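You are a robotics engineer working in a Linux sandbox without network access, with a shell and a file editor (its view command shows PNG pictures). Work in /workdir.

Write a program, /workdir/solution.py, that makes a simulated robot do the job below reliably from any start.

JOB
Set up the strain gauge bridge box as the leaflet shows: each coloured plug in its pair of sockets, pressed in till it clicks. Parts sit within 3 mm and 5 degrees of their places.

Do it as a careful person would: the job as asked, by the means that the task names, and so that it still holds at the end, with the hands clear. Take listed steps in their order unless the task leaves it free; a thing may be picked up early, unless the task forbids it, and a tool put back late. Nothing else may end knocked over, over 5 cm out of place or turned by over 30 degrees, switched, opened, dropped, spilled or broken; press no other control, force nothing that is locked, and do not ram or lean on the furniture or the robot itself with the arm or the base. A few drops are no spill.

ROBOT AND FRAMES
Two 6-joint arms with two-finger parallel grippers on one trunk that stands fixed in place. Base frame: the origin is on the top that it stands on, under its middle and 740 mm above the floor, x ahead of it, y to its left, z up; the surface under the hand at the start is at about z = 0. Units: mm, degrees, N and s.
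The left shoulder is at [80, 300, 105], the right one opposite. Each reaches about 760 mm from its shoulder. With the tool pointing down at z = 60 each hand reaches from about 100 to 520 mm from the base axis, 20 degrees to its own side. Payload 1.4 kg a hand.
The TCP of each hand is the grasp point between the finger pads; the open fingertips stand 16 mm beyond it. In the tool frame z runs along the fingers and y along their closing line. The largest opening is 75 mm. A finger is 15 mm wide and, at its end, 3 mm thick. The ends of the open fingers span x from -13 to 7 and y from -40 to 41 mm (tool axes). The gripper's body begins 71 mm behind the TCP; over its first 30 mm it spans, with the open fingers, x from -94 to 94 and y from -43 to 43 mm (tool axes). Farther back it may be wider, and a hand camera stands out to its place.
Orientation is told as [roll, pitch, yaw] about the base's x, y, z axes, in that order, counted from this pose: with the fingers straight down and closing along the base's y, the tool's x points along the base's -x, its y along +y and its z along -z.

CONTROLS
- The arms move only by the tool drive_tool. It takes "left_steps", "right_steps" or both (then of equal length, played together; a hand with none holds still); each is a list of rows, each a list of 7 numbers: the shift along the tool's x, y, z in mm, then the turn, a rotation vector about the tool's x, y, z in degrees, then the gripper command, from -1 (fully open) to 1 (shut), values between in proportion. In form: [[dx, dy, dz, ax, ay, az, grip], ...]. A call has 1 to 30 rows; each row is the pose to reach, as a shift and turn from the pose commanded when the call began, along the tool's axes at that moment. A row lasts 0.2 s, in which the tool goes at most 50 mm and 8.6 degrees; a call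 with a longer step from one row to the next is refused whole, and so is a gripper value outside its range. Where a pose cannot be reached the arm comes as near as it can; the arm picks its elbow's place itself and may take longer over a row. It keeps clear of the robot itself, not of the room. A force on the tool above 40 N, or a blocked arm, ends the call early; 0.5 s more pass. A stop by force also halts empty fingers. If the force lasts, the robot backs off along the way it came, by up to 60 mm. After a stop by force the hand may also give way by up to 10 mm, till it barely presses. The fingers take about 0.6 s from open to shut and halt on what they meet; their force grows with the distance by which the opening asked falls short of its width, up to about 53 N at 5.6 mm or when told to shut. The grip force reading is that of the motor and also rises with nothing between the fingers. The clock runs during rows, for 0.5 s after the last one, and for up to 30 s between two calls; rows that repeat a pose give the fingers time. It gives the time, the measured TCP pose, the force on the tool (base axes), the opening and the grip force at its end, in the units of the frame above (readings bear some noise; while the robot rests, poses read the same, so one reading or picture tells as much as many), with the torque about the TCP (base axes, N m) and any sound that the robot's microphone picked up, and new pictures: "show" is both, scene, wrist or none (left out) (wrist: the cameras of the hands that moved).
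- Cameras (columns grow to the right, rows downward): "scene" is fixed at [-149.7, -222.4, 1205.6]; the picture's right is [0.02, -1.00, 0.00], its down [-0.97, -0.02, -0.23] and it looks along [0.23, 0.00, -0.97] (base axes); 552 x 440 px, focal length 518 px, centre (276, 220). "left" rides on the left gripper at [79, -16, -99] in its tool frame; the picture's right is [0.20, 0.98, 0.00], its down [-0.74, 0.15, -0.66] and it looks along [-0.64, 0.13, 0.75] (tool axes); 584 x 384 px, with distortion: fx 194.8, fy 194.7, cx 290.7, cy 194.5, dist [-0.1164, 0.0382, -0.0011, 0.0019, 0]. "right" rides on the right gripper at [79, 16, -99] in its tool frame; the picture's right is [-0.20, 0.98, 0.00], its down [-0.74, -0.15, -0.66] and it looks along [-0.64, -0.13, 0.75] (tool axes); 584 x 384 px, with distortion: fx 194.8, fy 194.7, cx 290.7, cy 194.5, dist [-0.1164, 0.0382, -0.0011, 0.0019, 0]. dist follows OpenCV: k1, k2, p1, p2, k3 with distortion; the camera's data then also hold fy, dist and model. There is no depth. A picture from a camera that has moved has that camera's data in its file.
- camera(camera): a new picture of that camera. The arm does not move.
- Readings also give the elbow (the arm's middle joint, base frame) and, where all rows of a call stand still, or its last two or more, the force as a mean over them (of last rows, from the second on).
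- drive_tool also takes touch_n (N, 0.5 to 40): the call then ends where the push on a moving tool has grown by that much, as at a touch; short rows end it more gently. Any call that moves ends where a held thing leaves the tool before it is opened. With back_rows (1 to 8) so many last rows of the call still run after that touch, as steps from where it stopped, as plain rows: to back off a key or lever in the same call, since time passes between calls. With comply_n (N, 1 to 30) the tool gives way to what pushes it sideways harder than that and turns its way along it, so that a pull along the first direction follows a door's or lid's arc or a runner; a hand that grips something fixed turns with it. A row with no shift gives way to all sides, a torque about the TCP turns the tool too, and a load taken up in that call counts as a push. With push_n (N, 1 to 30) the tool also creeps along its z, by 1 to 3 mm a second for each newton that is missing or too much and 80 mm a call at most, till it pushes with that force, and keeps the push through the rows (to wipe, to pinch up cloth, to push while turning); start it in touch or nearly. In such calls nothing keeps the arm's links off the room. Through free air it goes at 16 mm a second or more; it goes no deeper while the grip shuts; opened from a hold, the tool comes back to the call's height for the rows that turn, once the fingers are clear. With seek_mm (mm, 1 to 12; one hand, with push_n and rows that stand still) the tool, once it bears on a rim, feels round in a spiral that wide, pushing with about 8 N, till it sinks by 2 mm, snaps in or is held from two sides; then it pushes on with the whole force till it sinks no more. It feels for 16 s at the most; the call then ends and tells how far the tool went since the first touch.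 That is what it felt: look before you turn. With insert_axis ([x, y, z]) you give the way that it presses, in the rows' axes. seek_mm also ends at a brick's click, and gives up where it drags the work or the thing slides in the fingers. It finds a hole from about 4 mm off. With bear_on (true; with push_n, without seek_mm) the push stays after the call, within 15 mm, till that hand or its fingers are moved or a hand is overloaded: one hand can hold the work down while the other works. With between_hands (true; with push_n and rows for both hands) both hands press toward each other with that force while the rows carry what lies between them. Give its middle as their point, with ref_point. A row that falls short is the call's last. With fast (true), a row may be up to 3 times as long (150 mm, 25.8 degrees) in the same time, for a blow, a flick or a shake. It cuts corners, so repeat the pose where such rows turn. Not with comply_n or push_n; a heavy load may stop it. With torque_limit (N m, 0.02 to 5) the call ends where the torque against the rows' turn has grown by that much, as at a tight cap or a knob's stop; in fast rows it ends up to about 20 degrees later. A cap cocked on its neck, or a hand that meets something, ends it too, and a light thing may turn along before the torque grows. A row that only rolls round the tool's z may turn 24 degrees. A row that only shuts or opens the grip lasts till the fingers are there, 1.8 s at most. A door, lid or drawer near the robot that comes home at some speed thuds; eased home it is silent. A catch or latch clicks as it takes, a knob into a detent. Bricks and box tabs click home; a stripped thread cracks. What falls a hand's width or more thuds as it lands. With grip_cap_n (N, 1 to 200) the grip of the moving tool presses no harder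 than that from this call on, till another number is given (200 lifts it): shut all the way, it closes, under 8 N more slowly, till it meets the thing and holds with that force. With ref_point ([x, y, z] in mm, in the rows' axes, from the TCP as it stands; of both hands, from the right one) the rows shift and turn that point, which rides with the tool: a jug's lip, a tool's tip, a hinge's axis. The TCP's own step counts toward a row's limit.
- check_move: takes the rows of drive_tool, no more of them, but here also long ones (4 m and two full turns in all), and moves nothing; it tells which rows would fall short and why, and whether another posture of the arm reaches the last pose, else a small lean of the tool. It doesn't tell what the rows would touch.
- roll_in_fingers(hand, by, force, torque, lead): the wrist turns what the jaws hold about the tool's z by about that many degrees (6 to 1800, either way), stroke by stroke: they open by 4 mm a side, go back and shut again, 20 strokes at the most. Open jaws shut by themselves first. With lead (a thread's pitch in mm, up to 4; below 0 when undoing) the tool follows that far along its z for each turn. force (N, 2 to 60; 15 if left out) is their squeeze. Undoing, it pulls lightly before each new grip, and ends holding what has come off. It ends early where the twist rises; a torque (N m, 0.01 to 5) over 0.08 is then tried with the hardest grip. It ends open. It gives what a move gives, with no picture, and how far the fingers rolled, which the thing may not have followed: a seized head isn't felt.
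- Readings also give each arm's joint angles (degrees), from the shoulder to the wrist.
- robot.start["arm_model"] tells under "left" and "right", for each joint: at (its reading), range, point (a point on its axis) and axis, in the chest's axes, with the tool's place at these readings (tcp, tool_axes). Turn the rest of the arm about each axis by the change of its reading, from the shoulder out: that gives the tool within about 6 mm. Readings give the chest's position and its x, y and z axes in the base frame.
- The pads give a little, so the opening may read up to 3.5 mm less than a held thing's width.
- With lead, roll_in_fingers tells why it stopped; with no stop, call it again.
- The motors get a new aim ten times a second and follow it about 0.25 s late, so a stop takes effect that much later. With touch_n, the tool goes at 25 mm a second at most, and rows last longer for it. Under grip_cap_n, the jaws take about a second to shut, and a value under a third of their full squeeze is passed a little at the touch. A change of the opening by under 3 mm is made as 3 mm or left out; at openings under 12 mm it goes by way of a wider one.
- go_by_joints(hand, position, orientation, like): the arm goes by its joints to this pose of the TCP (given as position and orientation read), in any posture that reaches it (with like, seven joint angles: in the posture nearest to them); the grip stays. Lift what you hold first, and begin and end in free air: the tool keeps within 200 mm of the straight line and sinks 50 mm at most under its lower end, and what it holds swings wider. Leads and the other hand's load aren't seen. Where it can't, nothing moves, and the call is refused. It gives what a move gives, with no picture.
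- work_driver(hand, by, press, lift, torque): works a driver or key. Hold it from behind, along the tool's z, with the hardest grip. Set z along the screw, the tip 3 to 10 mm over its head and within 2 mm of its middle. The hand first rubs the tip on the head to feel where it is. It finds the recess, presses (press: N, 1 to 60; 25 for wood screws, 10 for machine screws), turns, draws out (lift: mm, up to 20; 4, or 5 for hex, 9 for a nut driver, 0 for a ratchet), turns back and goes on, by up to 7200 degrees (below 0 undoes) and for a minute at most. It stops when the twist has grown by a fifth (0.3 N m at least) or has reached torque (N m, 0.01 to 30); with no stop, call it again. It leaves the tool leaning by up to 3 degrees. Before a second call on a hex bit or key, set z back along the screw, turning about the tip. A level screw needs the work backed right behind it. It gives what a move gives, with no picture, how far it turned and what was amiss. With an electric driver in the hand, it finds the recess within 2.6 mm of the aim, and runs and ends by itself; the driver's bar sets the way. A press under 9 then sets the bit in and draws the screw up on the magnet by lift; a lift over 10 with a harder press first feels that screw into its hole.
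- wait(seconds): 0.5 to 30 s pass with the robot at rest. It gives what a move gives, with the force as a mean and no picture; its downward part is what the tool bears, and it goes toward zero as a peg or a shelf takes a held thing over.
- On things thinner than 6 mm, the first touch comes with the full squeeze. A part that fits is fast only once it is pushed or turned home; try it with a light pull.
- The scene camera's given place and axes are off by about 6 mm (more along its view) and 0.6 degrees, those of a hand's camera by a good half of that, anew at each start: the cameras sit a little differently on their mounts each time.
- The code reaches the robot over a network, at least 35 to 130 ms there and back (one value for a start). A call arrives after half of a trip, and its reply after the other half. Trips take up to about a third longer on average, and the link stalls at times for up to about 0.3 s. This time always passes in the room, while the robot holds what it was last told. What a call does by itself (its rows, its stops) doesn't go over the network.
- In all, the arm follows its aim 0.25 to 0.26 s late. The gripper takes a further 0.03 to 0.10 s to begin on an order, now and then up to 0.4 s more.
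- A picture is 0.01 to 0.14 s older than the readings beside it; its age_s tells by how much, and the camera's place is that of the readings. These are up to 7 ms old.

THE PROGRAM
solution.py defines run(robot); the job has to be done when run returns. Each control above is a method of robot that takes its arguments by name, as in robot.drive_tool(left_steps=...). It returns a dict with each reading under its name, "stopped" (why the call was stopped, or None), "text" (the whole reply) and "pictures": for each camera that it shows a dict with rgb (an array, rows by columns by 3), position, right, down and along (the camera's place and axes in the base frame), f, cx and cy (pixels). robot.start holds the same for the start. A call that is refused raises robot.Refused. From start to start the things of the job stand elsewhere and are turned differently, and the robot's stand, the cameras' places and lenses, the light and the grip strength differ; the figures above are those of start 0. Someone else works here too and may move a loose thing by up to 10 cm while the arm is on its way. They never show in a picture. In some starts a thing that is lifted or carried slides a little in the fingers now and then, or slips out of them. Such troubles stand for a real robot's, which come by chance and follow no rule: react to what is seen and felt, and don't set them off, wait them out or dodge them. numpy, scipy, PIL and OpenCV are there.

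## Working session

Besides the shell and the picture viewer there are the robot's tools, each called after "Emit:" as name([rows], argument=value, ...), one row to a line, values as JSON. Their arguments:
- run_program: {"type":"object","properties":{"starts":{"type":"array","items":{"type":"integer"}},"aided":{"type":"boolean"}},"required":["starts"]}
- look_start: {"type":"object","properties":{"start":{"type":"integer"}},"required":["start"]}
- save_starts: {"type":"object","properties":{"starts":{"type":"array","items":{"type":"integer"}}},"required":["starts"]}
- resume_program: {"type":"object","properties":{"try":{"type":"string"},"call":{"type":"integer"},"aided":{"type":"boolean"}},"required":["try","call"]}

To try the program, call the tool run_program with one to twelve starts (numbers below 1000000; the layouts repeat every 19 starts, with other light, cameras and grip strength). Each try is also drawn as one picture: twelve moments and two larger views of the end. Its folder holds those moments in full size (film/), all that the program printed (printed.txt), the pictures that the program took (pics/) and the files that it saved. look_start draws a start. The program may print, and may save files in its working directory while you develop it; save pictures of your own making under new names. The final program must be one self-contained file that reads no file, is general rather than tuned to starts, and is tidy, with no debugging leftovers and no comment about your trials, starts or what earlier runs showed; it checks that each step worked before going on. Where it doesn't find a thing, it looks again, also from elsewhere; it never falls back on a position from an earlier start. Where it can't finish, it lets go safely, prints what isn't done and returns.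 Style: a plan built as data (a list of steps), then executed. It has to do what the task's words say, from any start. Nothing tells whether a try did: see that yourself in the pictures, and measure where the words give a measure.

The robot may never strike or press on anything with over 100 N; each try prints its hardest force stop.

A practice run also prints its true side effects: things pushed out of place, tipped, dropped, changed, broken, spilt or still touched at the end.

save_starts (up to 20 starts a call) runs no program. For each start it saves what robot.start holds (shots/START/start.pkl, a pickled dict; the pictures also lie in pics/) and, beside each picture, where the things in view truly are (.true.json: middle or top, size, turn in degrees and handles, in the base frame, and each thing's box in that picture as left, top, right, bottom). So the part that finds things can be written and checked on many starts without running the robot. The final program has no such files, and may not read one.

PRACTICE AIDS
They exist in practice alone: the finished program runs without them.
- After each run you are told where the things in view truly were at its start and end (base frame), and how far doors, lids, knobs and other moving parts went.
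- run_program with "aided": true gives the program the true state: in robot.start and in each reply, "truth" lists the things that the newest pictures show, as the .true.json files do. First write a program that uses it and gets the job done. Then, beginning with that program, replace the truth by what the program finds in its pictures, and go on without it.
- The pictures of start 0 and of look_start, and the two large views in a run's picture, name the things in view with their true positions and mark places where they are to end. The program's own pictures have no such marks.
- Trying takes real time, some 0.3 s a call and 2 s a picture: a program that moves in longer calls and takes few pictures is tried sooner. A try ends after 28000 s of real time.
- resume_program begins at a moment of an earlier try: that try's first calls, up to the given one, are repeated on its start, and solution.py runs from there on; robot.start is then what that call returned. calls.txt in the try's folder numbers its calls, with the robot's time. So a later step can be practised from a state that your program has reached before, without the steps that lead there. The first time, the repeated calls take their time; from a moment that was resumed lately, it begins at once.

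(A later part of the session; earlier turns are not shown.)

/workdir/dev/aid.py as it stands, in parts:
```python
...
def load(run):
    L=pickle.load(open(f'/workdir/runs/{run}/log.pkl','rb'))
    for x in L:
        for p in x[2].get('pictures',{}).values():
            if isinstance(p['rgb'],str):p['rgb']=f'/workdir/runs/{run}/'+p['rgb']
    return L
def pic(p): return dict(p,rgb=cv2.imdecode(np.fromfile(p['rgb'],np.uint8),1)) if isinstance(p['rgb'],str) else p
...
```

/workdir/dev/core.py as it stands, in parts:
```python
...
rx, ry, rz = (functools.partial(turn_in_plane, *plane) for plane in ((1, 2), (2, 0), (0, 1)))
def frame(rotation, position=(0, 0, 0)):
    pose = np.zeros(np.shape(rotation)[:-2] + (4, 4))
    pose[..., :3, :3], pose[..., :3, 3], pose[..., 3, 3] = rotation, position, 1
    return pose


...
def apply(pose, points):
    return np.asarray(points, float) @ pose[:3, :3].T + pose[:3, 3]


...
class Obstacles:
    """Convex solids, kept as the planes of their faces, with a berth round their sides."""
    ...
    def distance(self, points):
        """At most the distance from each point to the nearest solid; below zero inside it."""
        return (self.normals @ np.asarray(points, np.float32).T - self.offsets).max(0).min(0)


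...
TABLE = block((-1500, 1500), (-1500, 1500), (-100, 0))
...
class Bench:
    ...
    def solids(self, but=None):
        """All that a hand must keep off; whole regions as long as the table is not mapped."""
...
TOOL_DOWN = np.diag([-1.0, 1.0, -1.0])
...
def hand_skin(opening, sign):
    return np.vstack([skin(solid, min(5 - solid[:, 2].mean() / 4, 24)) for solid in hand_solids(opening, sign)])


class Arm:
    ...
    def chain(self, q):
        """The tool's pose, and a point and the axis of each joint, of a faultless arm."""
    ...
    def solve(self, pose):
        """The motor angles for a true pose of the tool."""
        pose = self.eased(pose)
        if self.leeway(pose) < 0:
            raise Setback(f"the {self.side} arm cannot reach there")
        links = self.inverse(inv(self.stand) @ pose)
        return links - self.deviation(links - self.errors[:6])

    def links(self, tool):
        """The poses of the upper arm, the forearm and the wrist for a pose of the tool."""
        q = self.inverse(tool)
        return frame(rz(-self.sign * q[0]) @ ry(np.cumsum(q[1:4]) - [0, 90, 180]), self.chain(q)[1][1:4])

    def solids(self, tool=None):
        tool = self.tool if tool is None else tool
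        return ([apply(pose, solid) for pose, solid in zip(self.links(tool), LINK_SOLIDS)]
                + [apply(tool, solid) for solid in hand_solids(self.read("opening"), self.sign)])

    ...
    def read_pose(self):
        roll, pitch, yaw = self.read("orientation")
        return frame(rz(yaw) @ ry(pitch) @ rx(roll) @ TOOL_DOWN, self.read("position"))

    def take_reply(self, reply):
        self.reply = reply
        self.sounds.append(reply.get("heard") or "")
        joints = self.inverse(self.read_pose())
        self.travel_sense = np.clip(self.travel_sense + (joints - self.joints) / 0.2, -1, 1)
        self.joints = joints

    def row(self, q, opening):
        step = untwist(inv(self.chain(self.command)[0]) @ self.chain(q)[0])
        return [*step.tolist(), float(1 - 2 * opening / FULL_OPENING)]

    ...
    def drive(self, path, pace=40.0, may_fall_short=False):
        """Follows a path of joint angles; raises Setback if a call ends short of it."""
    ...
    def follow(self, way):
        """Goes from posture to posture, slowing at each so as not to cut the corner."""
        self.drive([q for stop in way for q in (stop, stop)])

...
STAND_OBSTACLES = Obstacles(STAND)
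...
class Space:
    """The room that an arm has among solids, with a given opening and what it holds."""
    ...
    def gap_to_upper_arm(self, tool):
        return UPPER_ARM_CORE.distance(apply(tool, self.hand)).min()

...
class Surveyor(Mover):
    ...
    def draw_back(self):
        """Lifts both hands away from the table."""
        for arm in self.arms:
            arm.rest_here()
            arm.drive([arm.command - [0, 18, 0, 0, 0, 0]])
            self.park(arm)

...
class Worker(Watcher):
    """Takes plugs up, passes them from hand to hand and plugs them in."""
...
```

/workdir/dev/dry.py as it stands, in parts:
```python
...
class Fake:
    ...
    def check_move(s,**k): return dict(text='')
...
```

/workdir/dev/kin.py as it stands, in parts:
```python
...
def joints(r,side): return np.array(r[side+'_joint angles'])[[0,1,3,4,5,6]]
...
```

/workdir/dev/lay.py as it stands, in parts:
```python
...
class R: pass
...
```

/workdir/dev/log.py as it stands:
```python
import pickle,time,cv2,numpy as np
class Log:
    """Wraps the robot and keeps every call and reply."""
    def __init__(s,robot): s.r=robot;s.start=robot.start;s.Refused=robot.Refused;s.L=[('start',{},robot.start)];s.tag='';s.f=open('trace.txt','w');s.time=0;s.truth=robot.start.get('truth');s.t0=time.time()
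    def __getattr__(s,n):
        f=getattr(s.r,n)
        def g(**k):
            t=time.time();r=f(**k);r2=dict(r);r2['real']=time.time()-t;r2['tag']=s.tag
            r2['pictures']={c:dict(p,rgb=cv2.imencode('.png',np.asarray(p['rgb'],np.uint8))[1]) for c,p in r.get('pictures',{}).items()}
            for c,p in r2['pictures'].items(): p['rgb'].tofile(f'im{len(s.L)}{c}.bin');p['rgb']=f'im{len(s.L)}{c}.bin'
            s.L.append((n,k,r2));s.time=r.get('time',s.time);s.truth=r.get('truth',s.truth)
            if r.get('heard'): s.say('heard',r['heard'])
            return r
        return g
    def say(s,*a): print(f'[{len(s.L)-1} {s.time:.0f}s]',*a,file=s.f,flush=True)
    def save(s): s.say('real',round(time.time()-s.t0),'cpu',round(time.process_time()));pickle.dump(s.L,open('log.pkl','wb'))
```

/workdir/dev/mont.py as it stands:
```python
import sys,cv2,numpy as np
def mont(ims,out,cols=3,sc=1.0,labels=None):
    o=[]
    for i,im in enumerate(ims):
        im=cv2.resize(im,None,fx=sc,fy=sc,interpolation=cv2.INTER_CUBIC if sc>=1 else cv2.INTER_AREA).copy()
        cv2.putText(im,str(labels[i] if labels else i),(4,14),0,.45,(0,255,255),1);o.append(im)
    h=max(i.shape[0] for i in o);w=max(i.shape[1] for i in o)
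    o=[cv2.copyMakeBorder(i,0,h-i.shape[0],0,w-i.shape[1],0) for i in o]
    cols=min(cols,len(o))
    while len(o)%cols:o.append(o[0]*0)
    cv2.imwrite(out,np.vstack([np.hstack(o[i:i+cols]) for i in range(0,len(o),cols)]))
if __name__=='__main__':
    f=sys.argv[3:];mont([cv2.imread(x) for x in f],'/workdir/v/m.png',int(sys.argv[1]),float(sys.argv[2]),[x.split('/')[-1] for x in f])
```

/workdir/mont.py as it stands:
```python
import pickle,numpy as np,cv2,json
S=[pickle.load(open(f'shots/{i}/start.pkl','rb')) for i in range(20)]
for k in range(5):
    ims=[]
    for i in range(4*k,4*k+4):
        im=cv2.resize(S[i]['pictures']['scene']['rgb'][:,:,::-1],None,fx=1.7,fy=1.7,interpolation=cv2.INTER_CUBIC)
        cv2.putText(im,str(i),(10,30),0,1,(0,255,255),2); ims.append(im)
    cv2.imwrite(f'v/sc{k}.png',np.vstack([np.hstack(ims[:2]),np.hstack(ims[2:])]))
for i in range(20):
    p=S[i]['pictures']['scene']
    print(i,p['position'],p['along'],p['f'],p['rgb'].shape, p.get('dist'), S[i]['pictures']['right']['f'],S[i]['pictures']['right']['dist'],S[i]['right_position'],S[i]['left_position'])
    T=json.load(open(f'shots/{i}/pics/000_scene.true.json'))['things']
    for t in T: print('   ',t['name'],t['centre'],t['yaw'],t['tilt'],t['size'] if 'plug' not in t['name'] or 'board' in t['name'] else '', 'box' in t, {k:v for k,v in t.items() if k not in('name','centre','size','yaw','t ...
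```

Emit:
run_program(starts=[19,20,22,26,28,29,35,36], aided=true)

```text
start 19: the program ran to its end; ended at 890 s after 814 calls; force stops 0; side effects: none; picture: runs/019_start19/film.png
truly, at the start (base frame, mm): bridge box middle [228.0, -300.0, 24.0], turned -80.0 degrees; black link plug middle [262.0, -96.0, 31.0], turned -90.0 degrees; blue dummy plug middle [262.0, -514.0, 31.0], turned -90.0 degrees; yellow shunt plug middle [13.0, -110.0, 8.0], turned 33.0 degrees; white gain plug middle [369.0, -193.0, 8.0], turned -2.0 degrees; black link plug middle [52.0, -476.0, 8.0], turned -5.0 degrees; green dummy plug middle [404.0, 32.0, 8.0], turned 96.0 degrees; red shunt plug middle [255.0, -684.0, 8.0], turned -119.0 degrees; orange gain plug middle [262.0, -24.0, 31.0], turned -90.0 degrees; black link plug middle [331.0, 97.0, 8.0], turned 32.0 degrees; red shunt plug middle [262.0, -586.0, 31.0], turned -90.0 degrees; white gain plug middle [82.0, -704.0, 8.0], turned 144.0 degrees; leaflet middle [508.0, -290.0, 133.0], turned -89.0 degrees; plug board middle [260.0, -60.0, 11.0], turned -90.0 degrees; resistor board middle [260.0, -550.0, 11.0], turned -90.0 degrees
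truly, at the end (base frame, mm): bridge box middle [228.0, -300.0, 24.0], turned -80.0 degrees; black link plug middle [246.0, -211.0, 57.0], turned -80.0 degrees; blue dummy plug middle [256.0, -267.0, 57.0], turned -80.0 degrees; yellow shunt plug middle [266.0, -322.0, 57.0], turned -80.0 degrees; white gain plug middle [276.0, -377.0, 57.0], turned -80.0 degrees; black link plug middle [163.0, -227.0, 57.0], turned 100.0 degrees; green dummy plug middle [215.0, -275.0, 57.0], turned -80.0 degrees; red shunt plug middle [184.0, -337.0, 58.0], turned -80.0 degrees; orange gain plug middle [235.0, -384.0, 57.0], turned -80.0 degrees; black link plug middle [204.0, -220.0, 57.0], turned -80.0 degrees; red shunt plug middle [225.0, -330.0, 57.0], turned -80.0 degrees; white gain plug middle [194.0, -392.0, 57.0], turned -80.0 degrees; resistor board middle [259.0, -550.0, 11.0], turned -90.0 degrees; leaflet middle [508.0, -290.0, 133.0], turned -89.0 degrees; plug board middle [260.0, -60.0, 11.0], turned -90.0 degrees

start 20: the program ran to its end; ended at 805 s after 615 calls; force stops 1, the hardest at 40 N; side effects: bridge plug is still touched; picture: runs/019_start20/film.png
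truly, at the start (base frame, mm): bridge box middle [361.0, -203.0, 24.0], turned -53.0 degrees; black link plug middle [253.0, -24.0, 31.0], turned -45.0 degrees; blue dummy plug middle [549.0, -320.0, 31.0], turned -45.0 degrees; yellow shunt plug middle [178.0, 66.0, 13.0], turned -140.0 degrees; white gain plug middle [245.0, 143.0, 10.0], turned 30.0 degrees; black link plug middle [672.0, -280.0, 12.0], turned 105.0 degrees; green dummy plug middle [358.0, -7.0, 8.0], turned -5.0 degrees; red shunt plug middle [661.0, -463.0, 8.0], turned -39.0 degrees; orange gain plug middle [202.0, 27.0, 31.0], turned -45.0 degrees; black link plug middle [397.0, -39.0, 8.0], turned -33.0 degrees; red shunt plug middle [600.0, -371.0, 31.0], turned -45.0 degrees; white gain plug middle [493.0, -443.0, 11.0], turned 61.0 degrees; resistor board middle [573.0, -346.0, 11.0], turned -45.0 degrees; leaflet middle [578.0, 11.0, 133.0], turned -40.0 degrees; plug board middle [226.0, 0.0, 11.0], turned -45.0 degrees
truly, at the end (base frame, mm): bridge box middle [361.0, -203.0, 24.0], turned -53.0 degrees; black link plug middle [337.0, -115.0, 57.0], turned -53.0 degrees; blue dummy plug middle [371.0, -160.0, 57.0], turned -53.0 degrees; yellow shunt plug middle [405.0, -204.0, 57.0], turned -53.0 degrees; white gain plug middle [439.0, -249.0, 57.0], turned -53.0 degrees; black link plug middle [303.0, -141.0, 57.0], turned 127.0 degrees; green dummy plug middle [337.0, -185.0, 57.0], turned -53.0 degrees; red shunt plug middle [229.0, -369.0, 223.0], turned -26.0 degrees; orange gain plug middle [405.0, -274.0, 57.0], turned 127.0 degrees; black link plug middle [270.0, -167.0, 57.0], turned -53.0 degrees; red shunt plug middle [371.0, -229.0, 57.0], turned -53.0 degrees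; white gain plug middle [493.0, -443.0, 11.0], turned 61.0 degrees; plug board middle [226.0, 0.0, 11.0], turned -45.0 degrees; leaflet middle [578.0, 11.0, 133.0], turned -40.0 degrees; resistor board middle [572.0, -347.0, 11.0], turned -45.0 degrees

start 22: the program ran to its end; ended at 691 s after 420 calls; force stops 0; side effects: none; picture: runs/019_start22/film.png
truly, at the start (base frame, mm): bridge box middle [285.0, -255.0, 24.0], turned -90.0 degrees; black link plug middle [317.0, -45.0, 31.0], turned -89.0 degrees; blue dummy plug middle [312.0, -464.0, 31.0], turned -90.0 degrees; yellow shunt plug middle [149.0, -109.0, 8.0], turned -16.0 degrees; white gain plug middle [86.0, -140.0, 8.0], turned -93.0 degrees; black link plug middle [158.0, -486.0, 8.0], turned -165.0 degrees; green dummy plug middle [124.0, -3.0, 8.0], turned 88.0 degrees; orange gain plug middle [315.0, 27.0, 31.0], turned -89.0 degrees; black link plug middle [409.0, -164.0, 8.0], turned 122.0 degrees; red shunt plug middle [312.0, -536.0, 31.0], turned -90.0 degrees; white gain plug middle [341.0, -455.0, 14.0], turned -4.0 degrees; leaflet middle [570.0, -229.0, 133.0], turned -91.0 degrees; resistor board middle [310.0, -500.0, 11.0], turned -90.0 degrees; plug board middle [314.0, -9.0, 11.0], turned -89.0 degrees
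truly, at the end (base frame, mm): bridge box middle [285.0, -255.0, 24.0], turned -90.0 degrees; black link plug middle [317.0, -45.0, 31.0], turned -89.0 degrees; blue dummy plug middle [319.0, -227.0, 57.0], turned -90.0 degrees; yellow shunt plug middle [319.0, -283.0, 57.0], turned -90.0 degrees; white gain plug middle [86.0, -140.0, 8.0], turned -93.0 degrees; black link plug middle [319.0, -171.0, 57.0], turned 90.0 degrees; green dummy plug middle [124.0, -3.0, 8.0], turned 88.0 degrees; red shunt plug middle [172.0, -321.0, 8.0], turned 6.0 degrees; orange gain plug middle [315.0, 27.0, 31.0], turned -89.0 degrees; black link plug middle [409.0, -164.0, 8.0], turned 122.0 degrees; red shunt plug middle [312.0, -536.0, 31.0], turned -90.0 degrees; white gain plug middle [341.0, -455.0, 14.0], turned -4.0 degrees; plug board middle [314.0, -9.0, 11.0], turned -89.0 degrees; resistor board middle [310.0, -500.0, 11.0], turned -90.0 degrees; leaflet middle [570.0, -229.0, 133.0], turned -91.0 degrees

start 26: the program ran to its end; ended at 862 s after 668 calls; force stops 0; side effects: none; picture: runs/019_start26/film.png
truly, at the start (base frame, mm): bridge box middle [297.0, -241.0, 24.0], turned -87.0 degrees; black link plug middle [312.0, -46.0, 31.0], turned -90.0 degrees; blue dummy plug middle [328.0, -461.0, 31.0], turned -99.0 degrees; yellow shunt plug middle [168.0, 115.0, 8.0], turned -45.0 degrees; white gain plug middle [245.0, -11.0, 14.0], turned -81.0 degrees; black link plug middle [341.0, -401.0, 10.0], turned 15.0 degrees; green dummy plug middle [472.0, 3.0, 8.0], turned -151.0 degrees; red shunt plug middle [157.0, -376.0, 8.0], turned -167.0 degrees; orange gain plug middle [312.0, 26.0, 31.0], turned -90.0 degrees;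 black link plug middle [420.0, -69.0, 13.0], turned 92.0 degrees; red shunt plug middle [317.0, -532.0, 31.0], turned -99.0 degrees; white gain plug middle [412.0, -567.0, 14.0], turned -147.0 degrees; resistor board middle [321.0, -496.0, 11.0], turned -99.0 degrees; plug board middle [310.0, -10.0, 11.0], turned -90.0 degrees; leaflet middle [574.0, -272.0, 133.0], turned -90.0 degrees
truly, at the end (base frame, mm): bridge box middle [297.0, -241.0, 24.0], turned -87.0 degrees; black link plug middle [327.0, -155.0, 57.0], turned -87.0 degrees; blue dummy plug middle [330.0, -212.0, 57.0], turned -87.0 degrees; yellow shunt plug middle [332.0, -268.0, 57.0], turned -87.0 degrees; white gain plug middle [251.0, -327.0, 57.0], turned -87.0 degrees; black link plug middle [244.0, -159.0, 57.0], turned 93.0 degrees; green dummy plug middle [288.0, -214.0, 57.0], turned -87.0 degrees; red shunt plug middle [249.0, -271.0, 57.0], turned -87.0 degrees; orange gain plug middle [293.0, -325.0, 57.0], turned -87.0 degrees; black link plug middle [286.0, -157.0, 57.0], turned 93.0 degrees; red shunt plug middle [291.0, -270.0, 57.0], turned -87.0 degrees; white gain plug middle [335.0, -324.0, 57.0], turned -87.0 degrees; resistor board middle [320.0, -496.0, 11.0], turned -99.0 degrees; leaflet middle [574.0, -272.0, 133.0], turned -90.0 degrees; plug board middle [310.0, -10.0, 11.0], turned -90.0 degrees

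start 28: the program ran to its end; ended at 592 s after 361 calls; force stops 0; side effects: none; picture: runs/019_start28/film.png
truly, at the start (base frame, mm): bridge box middle [285.0, -155.0, 24.0], turned -90.0 degrees; black link plug middle [312.0, 54.0, 31.0], turned -90.0 degrees; blue dummy plug middle [312.0, -364.0, 31.0], turned -90.0 degrees; yellow shunt plug middle [203.0, 90.0, 14.0], turned 126.0 degrees; white gain plug middle [417.0, -99.0, 8.0], turned 115.0 degrees; black link plug middle [409.0, -260.0, 8.0], turned 127.0 degrees; green dummy plug middle [180.0, -210.0, 8.0], turned 176.0 degrees; red shunt plug middle [301.0, -495.0, 11.0], turned 158.0 degrees; orange gain plug middle [312.0, 126.0, 31.0], turned -90.0 degrees; black link plug middle [152.0, -12.0, 8.0], turned -141.0 degrees; red shunt plug middle [312.0, -436.0, 31.0], turned -90.0 degrees; white gain plug middle [165.0, -303.0, 8.0], turned 4.0 degrees; resistor board middle [310.0, -400.0, 11.0], turned -90.0 degrees; leaflet middle [563.0, -146.0, 133.0], turned -92.0 degrees; plug board middle [310.0, 90.0, 11.0], turned -90.0 degrees
truly, at the end (base frame, mm): bridge box middle [285.0, -155.0, 24.0], turned -90.0 degrees; black link plug middle [312.0, 54.0, 31.0], turned -90.0 degrees; blue dummy plug middle [319.0, -127.0, 57.0], turned 90.0 degrees; yellow shunt plug middle [319.0, -183.0, 57.0], turned -90.0 degrees; white gain plug middle [417.0, -99.0, 8.0], turned 115.0 degrees; black link plug middle [409.0, -260.0, 8.0], turned 127.0 degrees; green dummy plug middle [180.0, -210.0, 8.0], turned 176.0 degrees; red shunt plug middle [301.0, -495.0, 11.0], turned 158.0 degrees; orange gain plug middle [312.0, 126.0, 31.0], turned -90.0 degrees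; black link plug middle [319.0, -71.0, 57.0], turned 90.0 degrees; red shunt plug middle [312.0, -436.0, 31.0], turned -90.0 degrees; white gain plug middle [165.0, -303.0, 8.0], turned 4.0 degrees; resistor board middle [310.0, -400.0, 11.0], turned -90.0 degrees; plug board middle [310.0, 90.0, 11.0], turned -90.0 degrees; leaflet middle [563.0, -146.0, 133.0], turned -92.0 degrees

start 29: the program ran to its end; ended at 593 s after 517 calls; force stops 0; side effects: bridge plug is still touched; picture: runs/019_start29/film.png
truly, at the start (base frame, mm): bridge box middle [246.0, -136.0, 24.0], turned -90.0 degrees; black link plug middle [313.0, 54.0, 31.0], turned -91.0 degrees; blue dummy plug middle [294.0, -361.0, 31.0], turned -71.0 degrees; yellow shunt plug middle [277.0, 73.0, 17.0], turned -75.0 degrees; white gain plug middle [311.0, 175.0, 12.0], turned 161.0 degrees; black link plug middle [265.0, -406.0, 14.0], turned -25.0 degrees; green dummy plug middle [456.0, -197.0, 8.0], turned 116.0 degrees; red shunt plug middle [391.0, -93.0, 8.0], turned 82.0 degrees; orange gain plug middle [312.0, 126.0, 31.0], turned -90.0 degrees; black link plug middle [47.0, 87.0, 8.0], turned -88.0 degrees; red shunt plug middle [317.0, -429.0, 31.0], turned -71.0 degrees; white gain plug middle [213.0, -330.0, 10.0], turned 26.0 degrees; resistor board middle [303.0, -396.0, 11.0], turned -71.0 degrees; leaflet middle [578.0, -125.0, 133.0], turned -84.0 degrees; plug board middle [310.0, 90.0, 11.0], turned -90.0 degrees
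truly, at the end (base frame, mm): bridge box middle [246.0, -136.0, 24.0], turned -90.0 degrees; black link plug middle [280.0, -52.0, 57.0], turned -90.0 degrees; blue dummy plug middle [280.0, -108.0, 58.0], turned 90.0 degrees; yellow shunt plug middle [275.0, -163.0, 82.0], turned 90.0 degrees; white gain plug middle [311.0, 176.0, 12.0], turned 161.0 degrees; black link plug middle [265.0, -406.0, 14.0], turned -25.0 degrees; green dummy plug middle [456.0, -197.0, 8.0], turned 116.0 degrees; red shunt plug middle [391.0, -93.0, 8.0], turned 82.0 degrees; orange gain plug middle [312.0, 126.0, 31.0], turned -90.0 degrees; black link plug middle [47.0, 87.0, 8.0], turned -88.0 degrees; red shunt plug middle [317.0, -429.0, 31.0], turned -71.0 degrees; white gain plug middle [213.0, -330.0, 10.0], turned 25.0 degrees; resistor board middle [303.0, -396.0, 11.0], turned -71.0 degrees; plug board middle [309.0, 91.0, 11.0], turned -90.0 degrees; leaflet middle [578.0, -125.0, 133.0], turned -84.0 degrees

start 35: the program ran to its end; ended at 741 s after 610 calls; force stops 1, the hardest at 40 N; side effects: none; picture: runs/019_start35/film.png
truly, at the start (base frame, mm): bridge box middle [258.0, -44.0, 24.0], turned -83.0 degrees; black link plug middle [312.0, 154.0, 31.0], turned -90.0 degrees; blue dummy plug middle [312.0, -264.0, 31.0], turned -90.0 degrees; yellow shunt plug middle [570.0, 206.0, 8.0], turned -46.0 degrees; white gain plug middle [394.0, 41.0, 8.0], turned 133.0 degrees; black link plug middle [201.0, -375.0, 13.0], turned -154.0 degrees; green dummy plug middle [37.0, 121.0, 8.0], turned -62.0 degrees; red shunt plug middle [206.0, -234.0, 14.0], turned -4.0 degrees; orange gain plug middle [312.0, 226.0, 31.0], turned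 -90.0 degrees; black link plug middle [495.0, 214.0, 8.0], turned -2.0 degrees; red shunt plug middle [312.0, -336.0, 31.0], turned -90.0 degrees; white gain plug middle [313.0, -454.0, 8.0], turned -151.0 degrees; resistor board middle [310.0, -300.0, 11.0], turned -90.0 degrees; plug board middle [310.0, 190.0, 11.0], turned -90.0 degrees; leaflet middle [550.0, -55.0, 133.0], turned -90.0 degrees
truly, at the end (base frame, mm): bridge box middle [258.0, -44.0, 24.0], turned -83.0 degrees; black link plug middle [281.0, 43.0, 57.0], turned -83.0 degrees; blue dummy plug middle [288.0, -12.0, 57.0], turned -83.0 degrees; yellow shunt plug middle [295.0, -67.0, 57.0], turned 97.0 degrees; white gain plug middle [219.0, -133.0, 57.0], turned 97.0 degrees; black link plug middle [239.0, 38.0, 57.0], turned 97.0 degrees; green dummy plug middle [246.0, -17.0, 57.0], turned 97.0 degrees; red shunt plug middle [253.0, -72.0, 57.0], turned 97.0 degrees; orange gain plug middle [261.0, -128.0, 57.0], turned -83.0 degrees; black link plug middle [197.0, 33.0, 57.0], turned 97.0 degrees; red shunt plug middle [212.0, -78.0, 57.0], turned 97.0 degrees; white gain plug middle [302.0, -123.0, 57.0], turned -83.0 degrees; resistor board middle [310.0, -300.0, 11.0], turned -90.0 degrees; plug board middle [309.0, 190.0, 11.0], turned -90.0 degrees

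start 36: the program ran to its end; ended at 394 s after 328 calls; force stops 0; side effects: none; picture: runs/019_start36/film.png
truly, at the start (base frame, mm): bridge box middle [206.0, -228.0, 24.0], turned -92.0 degrees; black link plug middle [268.0, 7.0, 31.0], turned -81.0 degrees; blue dummy plug middle [262.0, -414.0, 31.0], turned -90.0 degrees; yellow shunt plug middle [187.0, 33.0, 14.0], turned -97.0 degrees; white gain plug middle [179.0, 117.0, 12.0], turned -130.0 degrees; black link plug middle [352.0, -318.0, 8.0], turned 163.0 degrees; green dummy plug middle [374.0, 63.0, 12.0], turned 72.0 degrees; red shunt plug middle [333.0, -484.0, 14.0], turned 73.0 degrees; orange gain plug middle [256.0, 78.0, 31.0], turned -81.0 degrees; black link plug middle [345.0, -93.0, 8.0], turned 87.0 degrees; red shunt plug middle [262.0, -486.0, 31.0], turned -90.0 degrees; white gain plug middle [90.0, -448.0, 8.0], turned -5.0 degrees; leaflet middle [531.0, -174.0, 133.0], turned -84.0 degrees; resistor board middle [260.0, -450.0, 11.0], turned -90.0 degrees; plug board middle [260.0, 42.0, 11.0], turned -81.0 degrees
truly, at the end (base frame, mm): bridge box middle [206.0, -228.0, 24.0], turned -92.0 degrees; black link plug middle [268.0, 7.0, 31.0], turned -81.0 degrees; blue dummy plug middle [241.0, -202.0, 57.0], turned -92.0 degrees; yellow shunt plug middle [106.0, 143.0, 8.0], turned 93.0 degrees; white gain plug middle [179.0, 117.0, 12.0], turned -130.0 degrees; black link plug middle [204.0, -156.0, 56.0], turned 96.0 degrees; green dummy plug middle [374.0, 63.0, 12.0], turned 72.0 degrees; red shunt plug middle [333.0, -484.0, 14.0], turned 73.0 degrees; orange gain plug middle [256.0, 78.0, 31.0], turned -81.0 degrees; black link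 plug middle [345.0, -93.0, 8.0], turned 87.0 degrees; red shunt plug middle [262.0, -486.0, 31.0], turned -90.0 degrees; white gain plug middle [90.0, -448.0, 8.0], turned -5.0 degrees; plug board middle [260.0, 42.0, 11.0], turned -81.0 degrees; resistor board middle [260.0, -450.0, 11.0], turned -90.0 degrees; leaflet middle [531.0, -174.0, 133.0], turned -84.0 degrees
```

```bash
cd /workdir; for d in runs/019*; do echo == $d; grep "SETB\|HELD\|push\|real\|thud\|Error\|not in" $d/trace.txt | cut -c1-125 | head -9; grep -c fit $d/trace.txt; done
```

```text
== runs/019_start19
[182 265s] SETBACK moved
[232 342s]   HELD off [-2.84 -1.2  -1.82] {'name': 'yellow shunt plug', 'centre': [265.0, -318.0, 106.0], 'size': [34.0, 16.0
[788 864s]   HELD off [-4.77 -1.02 -0.48] {'name': 'white gain plug', 'centre': [194.0, -390.0, 82.0], 'size': [34.0, 16.0, 4
[814 890s] real 1607 cpu 22
1
== runs/019_start20
[194 299s]   HELD off [-3.28 -0.47 -1.94] {'name': 'yellow shunt plug', 'centre': [402.0, -201.0, 80.0], 'size': [34.0, 16.0,
[342 458s] push (2, 'bridge')
[389 520s]   HELD off [-1.98  1.74  2.51] {'name': 'green dummy plug', 'centre': [339.0, -186.0, 111.0], 'size': [34.0, 16.0,
[407 544s] push (2, 'dummy')
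[568 725s] push (3, 'bridge')
[592 755s] SETBACK the right hand missed the plug
IndexError: list index out of range
[615 805s] real 1415 cpu 17
1
== runs/019_start22
[120 215s]   HELD off [ 2.53  1.16 -2.19] {'name': 'black link plug', 'centre': [319.0, -168.0, 108.0], 'size': [34.0, 16.0, 
[139 239s] push (1, 'bridge')
[244 366s] SETBACK the left arm stopped: row 2 (row 2: the arm would meet the robot's body; short by 4.0 mm and 0.0 degrees)
[282 437s] SETBACK the left arm stopped: row 2 (row 2: the arm would meet the robot's body; short by 4.0 mm and 0.0 degrees)
[321 514s] SETBACK the left arm stopped: row 3 (row 3: the arm would meet the robot's body; short by 8.0 mm and 0.0 degrees)
[354 571s] SETBACK the left arm stopped: row 3 (row 3: the arm would meet the robot's body; short by 10.0 mm and 0.0 degrees)
[389 638s] SETBACK the left arm stopped: row 3 (row 3: the arm would meet the robot's body; short by 6.0 mm and 0.0 degrees)
[420 691s] SETBACK the left arm stopped: row 2 (row 2: the arm would meet the robot's body; short by 6.0 mm and 0.0 degrees)
[420 691s] real 856 cpu 14
1
== runs/019_start26
[311 431s] push (2, 'bridge')
[499 649s] SETBACK moved
[668 862s] real 1467 cpu 21
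1
== runs/019_start28
[216 314s] SETBACK the right arm stopped: row 1 (row 1: the arm would meet the robot's body; short by 6.0 mm and 0.0 degrees)
[241 361s] SETBACK the right arm stopped: stopped in row 12 (right hand): the arm was blocked (arm near the robot's body); th
[271 421s] SETBACK the right arm stopped: row 1 (row 1: the arm would meet the robot's body; short by 8.0 mm and 0.0 degrees)
[302 479s] SETBACK the right arm stopped: row 1 (row 1: the arm would meet the robot's body; short by 8.0 mm and 0.0 degrees)
[331 533s] SETBACK the right arm stopped: row 1 (row 1: the arm would meet the robot's body; short by 8.0 mm and 0.0 degrees)
[360 592s] SETBACK the right arm stopped: stopped in row 12 (right hand): the arm was blocked (arm near the robot's body); th
[360 592s] real 735 cpu 20
1
== runs/019_start29
[129 205s] SETBACK the pins did not find their sockets
[324 399s] SETBACK the pins did not find their sockets
[373 449s] SETBACK the pins did not find their sockets
[416 493s] SETBACK the pins did not find their sockets
[466 543s] SETBACK the pins did not find their sockets
[517 593s] SETBACK the pins did not find their sockets
[517 593s] real 955 cpu 11
1
== runs/019_start35
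[465 566s] push (2, 'gain')
[610 740s] real 1330 cpu 16
1
== runs/019_start36
[121 219s]   HELD off [ 1.13 -2.93 -6.71] {'name': 'black link plug', 'centre': [245.0, -147.0, 80.0], 'size': [34.0, 16.0, 4
[137 240s] push (1, 'bridge')
[146 256s] push (1, 'bridge')
[152 262s] push (1, 'bridge')
[159 270s] push (1, 'bridge')
[167 279s] push (1, 'bridge')
[174 286s] push (1, 'bridge')
[326 390s] SETBACK the left arm stopped: row 2 (row 2: the arm would meet the robot's body; short by 6.0 mm and 0.0 degrees)
[327 393s] real 504 cpu 13
1
```

```bash
cd /workdir && python3 - <<'E'
import sys;sys.path.insert(0,'/workdir/dev')
from lay import *
for run in('019_start22','019_start28','019_start36','019_start20','019_start35'):
  L=load(run);r=R();r.start=L[0][2];A={s:Arm(r,s) for s in('left','right')};c=0
  for i,(n,k,x) in enumerate(L):
    if any('out of reach' in key for key in x) or x.get('stopped'):
        c+=1
        if c>2:break
        s='left' if 'left_steps' in k else 'right';a=A[s];o=A['left' if s=='right' else 'right'];a.take_reply(x);o.take_reply(x);T=a.read_pose()
        P=[apply(p,q) for p,q in zip([*a.links(T),T],LINK_SKINS+[hand_skin(50,a.sign)])]
        print(run,i,x['tag'],s,a.joints.round(),T[:3,3].round(),'pole',[round(Obstacles(STAND[:3]).distance(p).min()) for p in P],'feet',round(Obstacles(STAND[3:]).distance(P[3]).min()),'other',[round(Obstacles(o.solids(o.read_pose())).distance(p).min()) for p in P],(x.get('stopped') or '')[:200])
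        print('   ',[(j,L[j][2]['text'][:200]) for j in range(i-12,i) if L[j][0]=='check_move'][:2])
E
sed -n 3,22p runs/019_start29/trace.txt | cut -c1-130; grep -A14 "plug.*(1, 'bridge')" runs/019_start36/trace.txt | cut -c1-200 | head -14; grep -B4 -A3 "push" runs/019_start35/trace.txt | cut -c1-130
```

```text
019_start22 243 pick left [82. 40. 68. 67. 88. 78.] [  71. -154.   45.] pole [30, 32, 82, 57] feet 16 other [202, 70, 29, 44] 
    [(234, 'every row is in reach'), (235, 'every row is in reach')]
019_start22 281 pick left [82. 41. 68. 67. 87. 78.] [  71. -154.   45.] pole [30, 32, 83, 57] feet 16 other [205, 69, 29, 45] 
    [(273, 'every row is in reach'), (274, 'every row is in reach')]
019_start28 215 pick right [-41. -20. 140.  75.  77.  40.] [ 163. -304.   70.] pole [169, 189, 300, 186] feet 22 other [299, 317, 540, 452] 
    [(211, 'every row is in reach'), (212, 'every row is in reach')]
019_start28 240 pick right [-40. -22. 136.  76.  78.  35.] [ 169. -314.   82.] pole [164, 181, 301, 187] feet 27 other [306, 321, 539, 460] stopped in row 12 (right hand): the arm was blocked (arm near the robot's body); the commanded pose is now the measured one
    [(237, 'every row is in reach'), (238, 'every row is in reach')]
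019_start36 325 pick left [114.  -7. 143.  61. 116. -64.] [110. 144.  41.] pole [180, 32, 3, 47] feet 21 other [304, 245, 215, 271] 
    [(313, 'left hand would fall short: row 1 (row 1: the arm would meet the other arm; short by 205.0 mm and 134.0 degrees; no clear posture reaches the last pose from here; it does with the tool turned by [9.0,'), (314, 'left hand would fall short: row 1 (row 1: the arm would meet the other arm; short by 232.0 mm and 135.0 degrees; another posture of the arm reaches the last pose)')]
019_start36 327 survey left [107. -24. 141.  70. 100. -84.] [ 91. 160.  58.] pole [175, 69, 31, 64] feet 24 other [347, 228, 223, 264] 
    [(315, 'left hand would fall short: row 1 (row 1: the arm would meet the other arm; short by 221.0 mm and 136.0 degrees; another posture of the arm reaches the last pose)')]
019_start20 479 plug right [ 23.   7. 107.  59. 122.  71.] [ 370. -228.   84.] pole [188, 178, 250, 223] feet 171 other [373, 352, 381, 353] stopped in row 3 (right hand): the force on the tool passed its limit at 40 N (the readings are from after the stop); the commanded pose is now the measured one
    []
019_start35 133 plug right [ 58.  27.  80.  70.  89. -40.] [282.   0.  81.] pole [106, 105, 189, 172] feet 120 other [289, 150, 129, 170] stopped in row 2 (right hand): the force on the tool passed its limit at 40 N (the readings are from after the stop); the commanded pose is now the measured one
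    []
[53 100s] left [-0.    0.41 -0.53  4.16 -1.35 -0.72  2.06  3.38  5.28  0.45 -0.19 -0.18  0.06  0.43 -0.09  0.17 -0.9   0.45]
[77 152s] W [0. 0. 0. 0. 0. 0.]
[77 152s] survey 11 2
[77 152s] pick black left 16.0 0.0 32.0 [313.  54.  38.]
[90 166s]  opening 14.8
[90 166s] plug left (1, 'bridge') [0. 0. 0.] [ 1.13  0.   16.34]
[92 168s]  box 15 [0.79 0.79 0.  ] [0.21 0.13 0.  ]
[95 170s]  box 11 [-0.02  0.41  0.  ] [0.15 0.12 0.  ]
[102 176s]  press [5] False [ 0.78  0.09 12.45]
[111 185s]  press [5] False [ 0.36 -1.1  12.31]
[117 192s]  press [5] False [ 0.6   0.78 12.55]
[122 197s]  press [5] False [ 1.29 -0.11 12.6 ]
[128 204s]  press [5] False [ 1.01 -0.01 12.52]
[129 205s] SETBACK the pins did not find their sockets
[129 205s] plug left (1, 'bridge') [0. 0. 0.] [ 1.13  0.   16.34]
[131 207s]  box 15 [ 1.11 -1.72  0.  ] [0.33 0.11 0.  ]
[134 208s]  box 11 [-0.27 -0.36  0.  ] [0.2  0.15 0.  ]
[143 216s]  press [5] False [ 1.23  0.5  12.14]
[152 225s]  press [5] False [ 0.6  -1.1  12.33]
[161 234s]  press [5] False [-0.02  0.41  7.87]
[115 213s] plug left (1, 'bridge') [  0.  -0. 180.] [ 3.25  0.   16.14]
[117 217s]  box 14 [1.28 0.18 0.  ] [0.37 0.3  0.  ]
[120 219s]  box 11 [ 8.15 -4.86  0.  ] [2.75 1.   0.  ]
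[121 219s]   HELD off [ 1.13 -2.93 -6.71] {'name': 'black link plug', 'centre': [245.0, -147.0, 80.0], 'size': [34.0, 16.0, 46.0], 'yaw': 88.0, 'tilt': 1, 'foot_top_z': [57.0, 103.0]}
[129 228s]  press [5] False [-1.03 -2.9   8.02]
[134 234s]  press [10, 15, 19, 23, 27] False [-3.84 -2.94  1.31]
[137 240s] push (1, 'bridge')
[144 253s]  press [6, 14, 20, 25, 29, 33] False [ -5.22  -4.07 -17.61]
[146 256s] push (1, 'bridge')
[150 260s]  press [6, 14, 20, 25, 29, 33] False [ -4.52  -3.71 -19.03]
[152 262s] push (1, 'bridge')
[157 268s]  press [6, 14, 20, 25, 29, 33] False [ -4.46  -3.99 -17.01]
[159 270s] push (1, 'bridge')
[165 276s]  press [6, 14, 20, 25, 29, 33] False [ -3.9   -4.04 -18.83]
[447 548s]  box 5 [-1.55  0.96  0.  ] [0.19 0.13 0.  ]
[450 549s]  box 4 [0.86 0.01 0.  ] [0.1  0.21 0.  ]
[457 554s]  press [5] False [-0.63 -0.72  7.38]
[462 561s]  press [10, 15, 19, 23, 27] False [-1.51 -2.83 -1.61]
[465 566s] push (2, 'gain')
[474 582s] heard snap
[474 582s]  press [6, 14, 20, 25, 29, 33] True [-1.38 -0.03 -3.62]
[476 584s] pick black left 34.0 2.3 50.0 [494.76 207.     8.  ]
```

```bash
cd /workdir && cat > solution.py <<'E'
import sys;sys.path.insert(0,'/workdir/dev')
from aid import *
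def run(robot):
    r=Log(robot);w=Worker(r);w.draw_back();a=w.arms[0];out=[]
    def pose(az,rad,z,roll,cant): return frame(rz(az)@ry(cant)@TOOL_DOWN@rz(roll),a.foot+rz(az)@[rad,0,z])
    for az,r0,z,roll,cant,op in((0,125,85,90,0,22),(0,125,85,-90,0,22),(0,120,85,90,8,22),(0,125,60,90,0,50),(0,150,70,60,0,50),(0,150,70,60,15,50),(0,170,70,30,0,50),(0,170,70,0,0,50),(0,170,70,-40,10,50),(88,150,55,90,0,50)):
        a.opening=op;seen=None
        try:
            a.follow([a.solve(pose(az*.6,200,110,roll,0)),a.solve(pose(az,r0+10,z,roll,cant))])
            for rad in range(r0,50,-4):
                q=a.solve(pose(az,rad,z,roll,cant));a.drive([q])
        except Setback as e:
            T=a.chain(q)[0];sp=Space(a,[TABLE],op);g=lambda T:(round(sp.gap_to_upper_arm(inv(a.links(T)[0])@T)),round(STAND_OBSTACLES.distance(apply(T,sp.hand)).min()))
            for r2 in range(rad,40,-3):
                try:T2=a.chain(q2:=a.solve(pose(az,r2,z,roll,cant)))[0]
                except Setback:break
                if 'short' in r.check_move(right_steps=[a.row(q2,op)])['text']:break
            r.say((az,z,roll,cant,op),'drive',rad,g(T),g(a.read_pose()),'check',r2,g(T2),str(e)[30:110])
        a.follow([a.solve(pose(az,r0+15,z+10,roll,0)),a.solve(pose(az*.6,200,110,roll,0))])
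E
```

```text
(no output)
```

Emit:
run_program(starts=[35], aided=true)

```text
start 35: the program ran to its end; ended at 157 s after 170 calls; force stops 0; side effects: none; picture: runs/020_start35/film.png
truly, at the start (base frame, mm): bridge box middle [258.0, -44.0, 24.0], turned -83.0 degrees; black link plug middle [312.0, 154.0, 31.0], turned -90.0 degrees; blue dummy plug middle [312.0, -264.0, 31.0], turned -90.0 degrees; yellow shunt plug middle [570.0, 206.0, 8.0], turned -46.0 degrees; white gain plug middle [394.0, 41.0, 8.0], turned 133.0 degrees; black link plug middle [201.0, -375.0, 13.0], turned -154.0 degrees; green dummy plug middle [37.0, 121.0, 8.0], turned -62.0 degrees; red shunt plug middle [206.0, -234.0, 14.0], turned -4.0 degrees; orange gain plug middle [312.0, 226.0, 31.0], turned -90.0 degrees; black link plug middle [495.0, 214.0, 8.0], turned -2.0 degrees; red shunt plug middle [312.0, -336.0, 31.0], turned -90.0 degrees; white gain plug middle [313.0, -454.0, 8.0], turned -151.0 degrees; resistor board middle [310.0, -300.0, 11.0], turned -90.0 degrees; plug board middle [310.0, 190.0, 11.0], turned -90.0 degrees; leaflet middle [550.0, -55.0, 133.0], turned -90.0 degrees
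truly, at the end (base frame, mm): bridge box middle [258.0, -44.0, 24.0], turned -83.0 degrees; black link plug middle [312.0, 154.0, 31.0], turned -90.0 degrees; blue dummy plug middle [312.0, -264.0, 31.0], turned -90.0 degrees; yellow shunt plug middle [570.0, 206.0, 8.0], turned -46.0 degrees; white gain plug middle [394.0, 41.0, 8.0], turned 133.0 degrees; black link plug middle [201.0, -375.0, 13.0], turned -154.0 degrees; green dummy plug middle [37.0, 121.0, 8.0], turned -62.0 degrees; red shunt plug middle [206.0, -234.0, 14.0], turned -4.0 degrees; orange gain plug middle [312.0, 226.0, 31.0], turned -90.0 degrees; black link plug middle [495.0, 214.0, 8.0], turned -2.0 degrees; red shunt plug middle [312.0, -336.0, 31.0], turned -90.0 degrees; white gain plug middle [313.0, -454.0, 8.0], turned -151.0 degrees; resistor board middle [310.0, -300.0, 11.0], turned -90.0 degrees; plug board middle [310.0, 190.0, 11.0], turned -90.0 degrees; leaflet middle [550.0, -55.0, 133.0], turned -90.0 degrees
```

```bash
cd /workdir && cat runs/020*/trace.txt; python3 - <<'E'
import sys;sys.path.insert(0,'/workdir/dev')
from lay import *
from mont import mont
for run,I,s in(('019_start28',(215,240),'right'),):
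  L=load(run);r=R();r.start=L[0][2];a=Arm(r,s)
  for i in I:a.take_reply(L[i][2]);T=a.read_pose();print(Space(a,[TABLE],50).gap_to_upper_arm(inv(a.links(T)[0])@T))
for run,i in(('019_start20',479),('019_start35',133)):
  L=load(run)
  for n,k,x in L[i-4:i+2]:print(np.array(x['right_position']),np.array(x['right_contact_force']),x.get('heard'),len(k.get('right_steps',[])))
L=load('019_start36');ims=[pic(L[i][2]['pictures']['left'])['rgb'][...,::-1] for i in(115,117,120)]
L=load('019_start20');ims+=[pic(p)['rgb'][...,::-1] for x in L[575:592] if x[0]=='camera' for p in x[2]['pictures'].values()][-3:]
mont(ims,'/workdir/v/m.png',3,1)
E
```

```text
[19 19s] (0, 85, 90, 0, 22) drive 89 (2, 25) (7, 30) check 89 (2, 25) row 1: the arm would meet the robot's body; short by 5.0 mm and 0.0 degrees)
[35 36s] (0, 85, -90, 0, 22) drive 85 (0, 22) (5, 30) check 85 (0, 22) row 1: the arm would meet the robot's body; short by 4.0 mm and 0.0 degrees)
[50 53s] (0, 85, 90, 8, 22) drive 84 (3, 25) (8, 30) check 84 (3, 25) row 1: the arm would meet the robot's body; short by 4.0 mm and 0.0 degrees)
[58 61s] (0, 60, 90, 0, 50) drive 113 (6, 26) (9, 32) check 113 (6, 26) row 1: the arm would meet the robot's body; short by 3.0 mm and 0.0 degrees)
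[75 74s] (0, 70, 60, 0, 50) drive 106 (9, 23) (13, 28) check 103 (7, 21) row 1: the arm would meet the robot's body; short by 3.0 mm and 0.0 degrees)
[95 90s] (0, 70, 60, 15, 50) drive 90 (8, 19) (14, 25) check 90 (8, 19) row 1: the arm would meet the robot's body; short by 4.0 mm and 0.0 degrees)
[122 113s] (0, 70, 30, 0, 50) drive 82 (-7, 14) (-4, 19) check 82 (-7, 14) row 1: the arm would meet the robot's body; short by 4.0 mm and 0.0 degrees)
[136 125s] (0, 70, 0, 0, 50) drive 134 (2, 76) (7, 76) check 134 (2, 76) row 1: the arm would meet the robot's body; short by 4.0 mm and 0.0 degrees)
[161 145s] (0, 70, -40, 10, 50) drive 90 (5, 22) (6, 26) check 90 (5, 22) row 1: the arm would meet the robot's body; short by 4.0 mm and 0.0 degrees)
[169 155s] (88, 55, 90, 0, 50) drive 138 (26, 17) (39, 25) check 138 (26, 17) row 1: the arm would meet the robot's body; short by 4.0 mm and 0.0 degrees)
5.0147915
12.930286
[ 370.  -228.4   92.4] [-1.8 -1.   3.9] None 3
[ 369.6 -227.1   88.2] [ 1.6 -0.6 10.5] None 3
[ 368.9 -226.3   86.9] [ 0.5  0.8 15.1] None 3
[ 368.2 -226.5   85.8] [ 0.8  0.5 19.1] None 3
[ 370.  -227.7   83.7] [0.1 0.1 1.1] snap 3
[ 370.2 -227.8   83.8] [0.7 0.6 0.7] None 0
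[283.    0.2  93.9] [2.  2.5 2.3] None 3
[282.6   0.5  90.8] [0.6 1.  4. ] None 3
[282.    1.1  86.1] [0.8 0.3 9.5] None 3
[282.    1.1  83.8] [ 1.   0.3 14.2] None 3
[282.4   0.4  81.4] [1.2 1.3 1.7] snap 2
[282.7   0.1  81.6] [-0.6  0.6 -0.2] None 0
```

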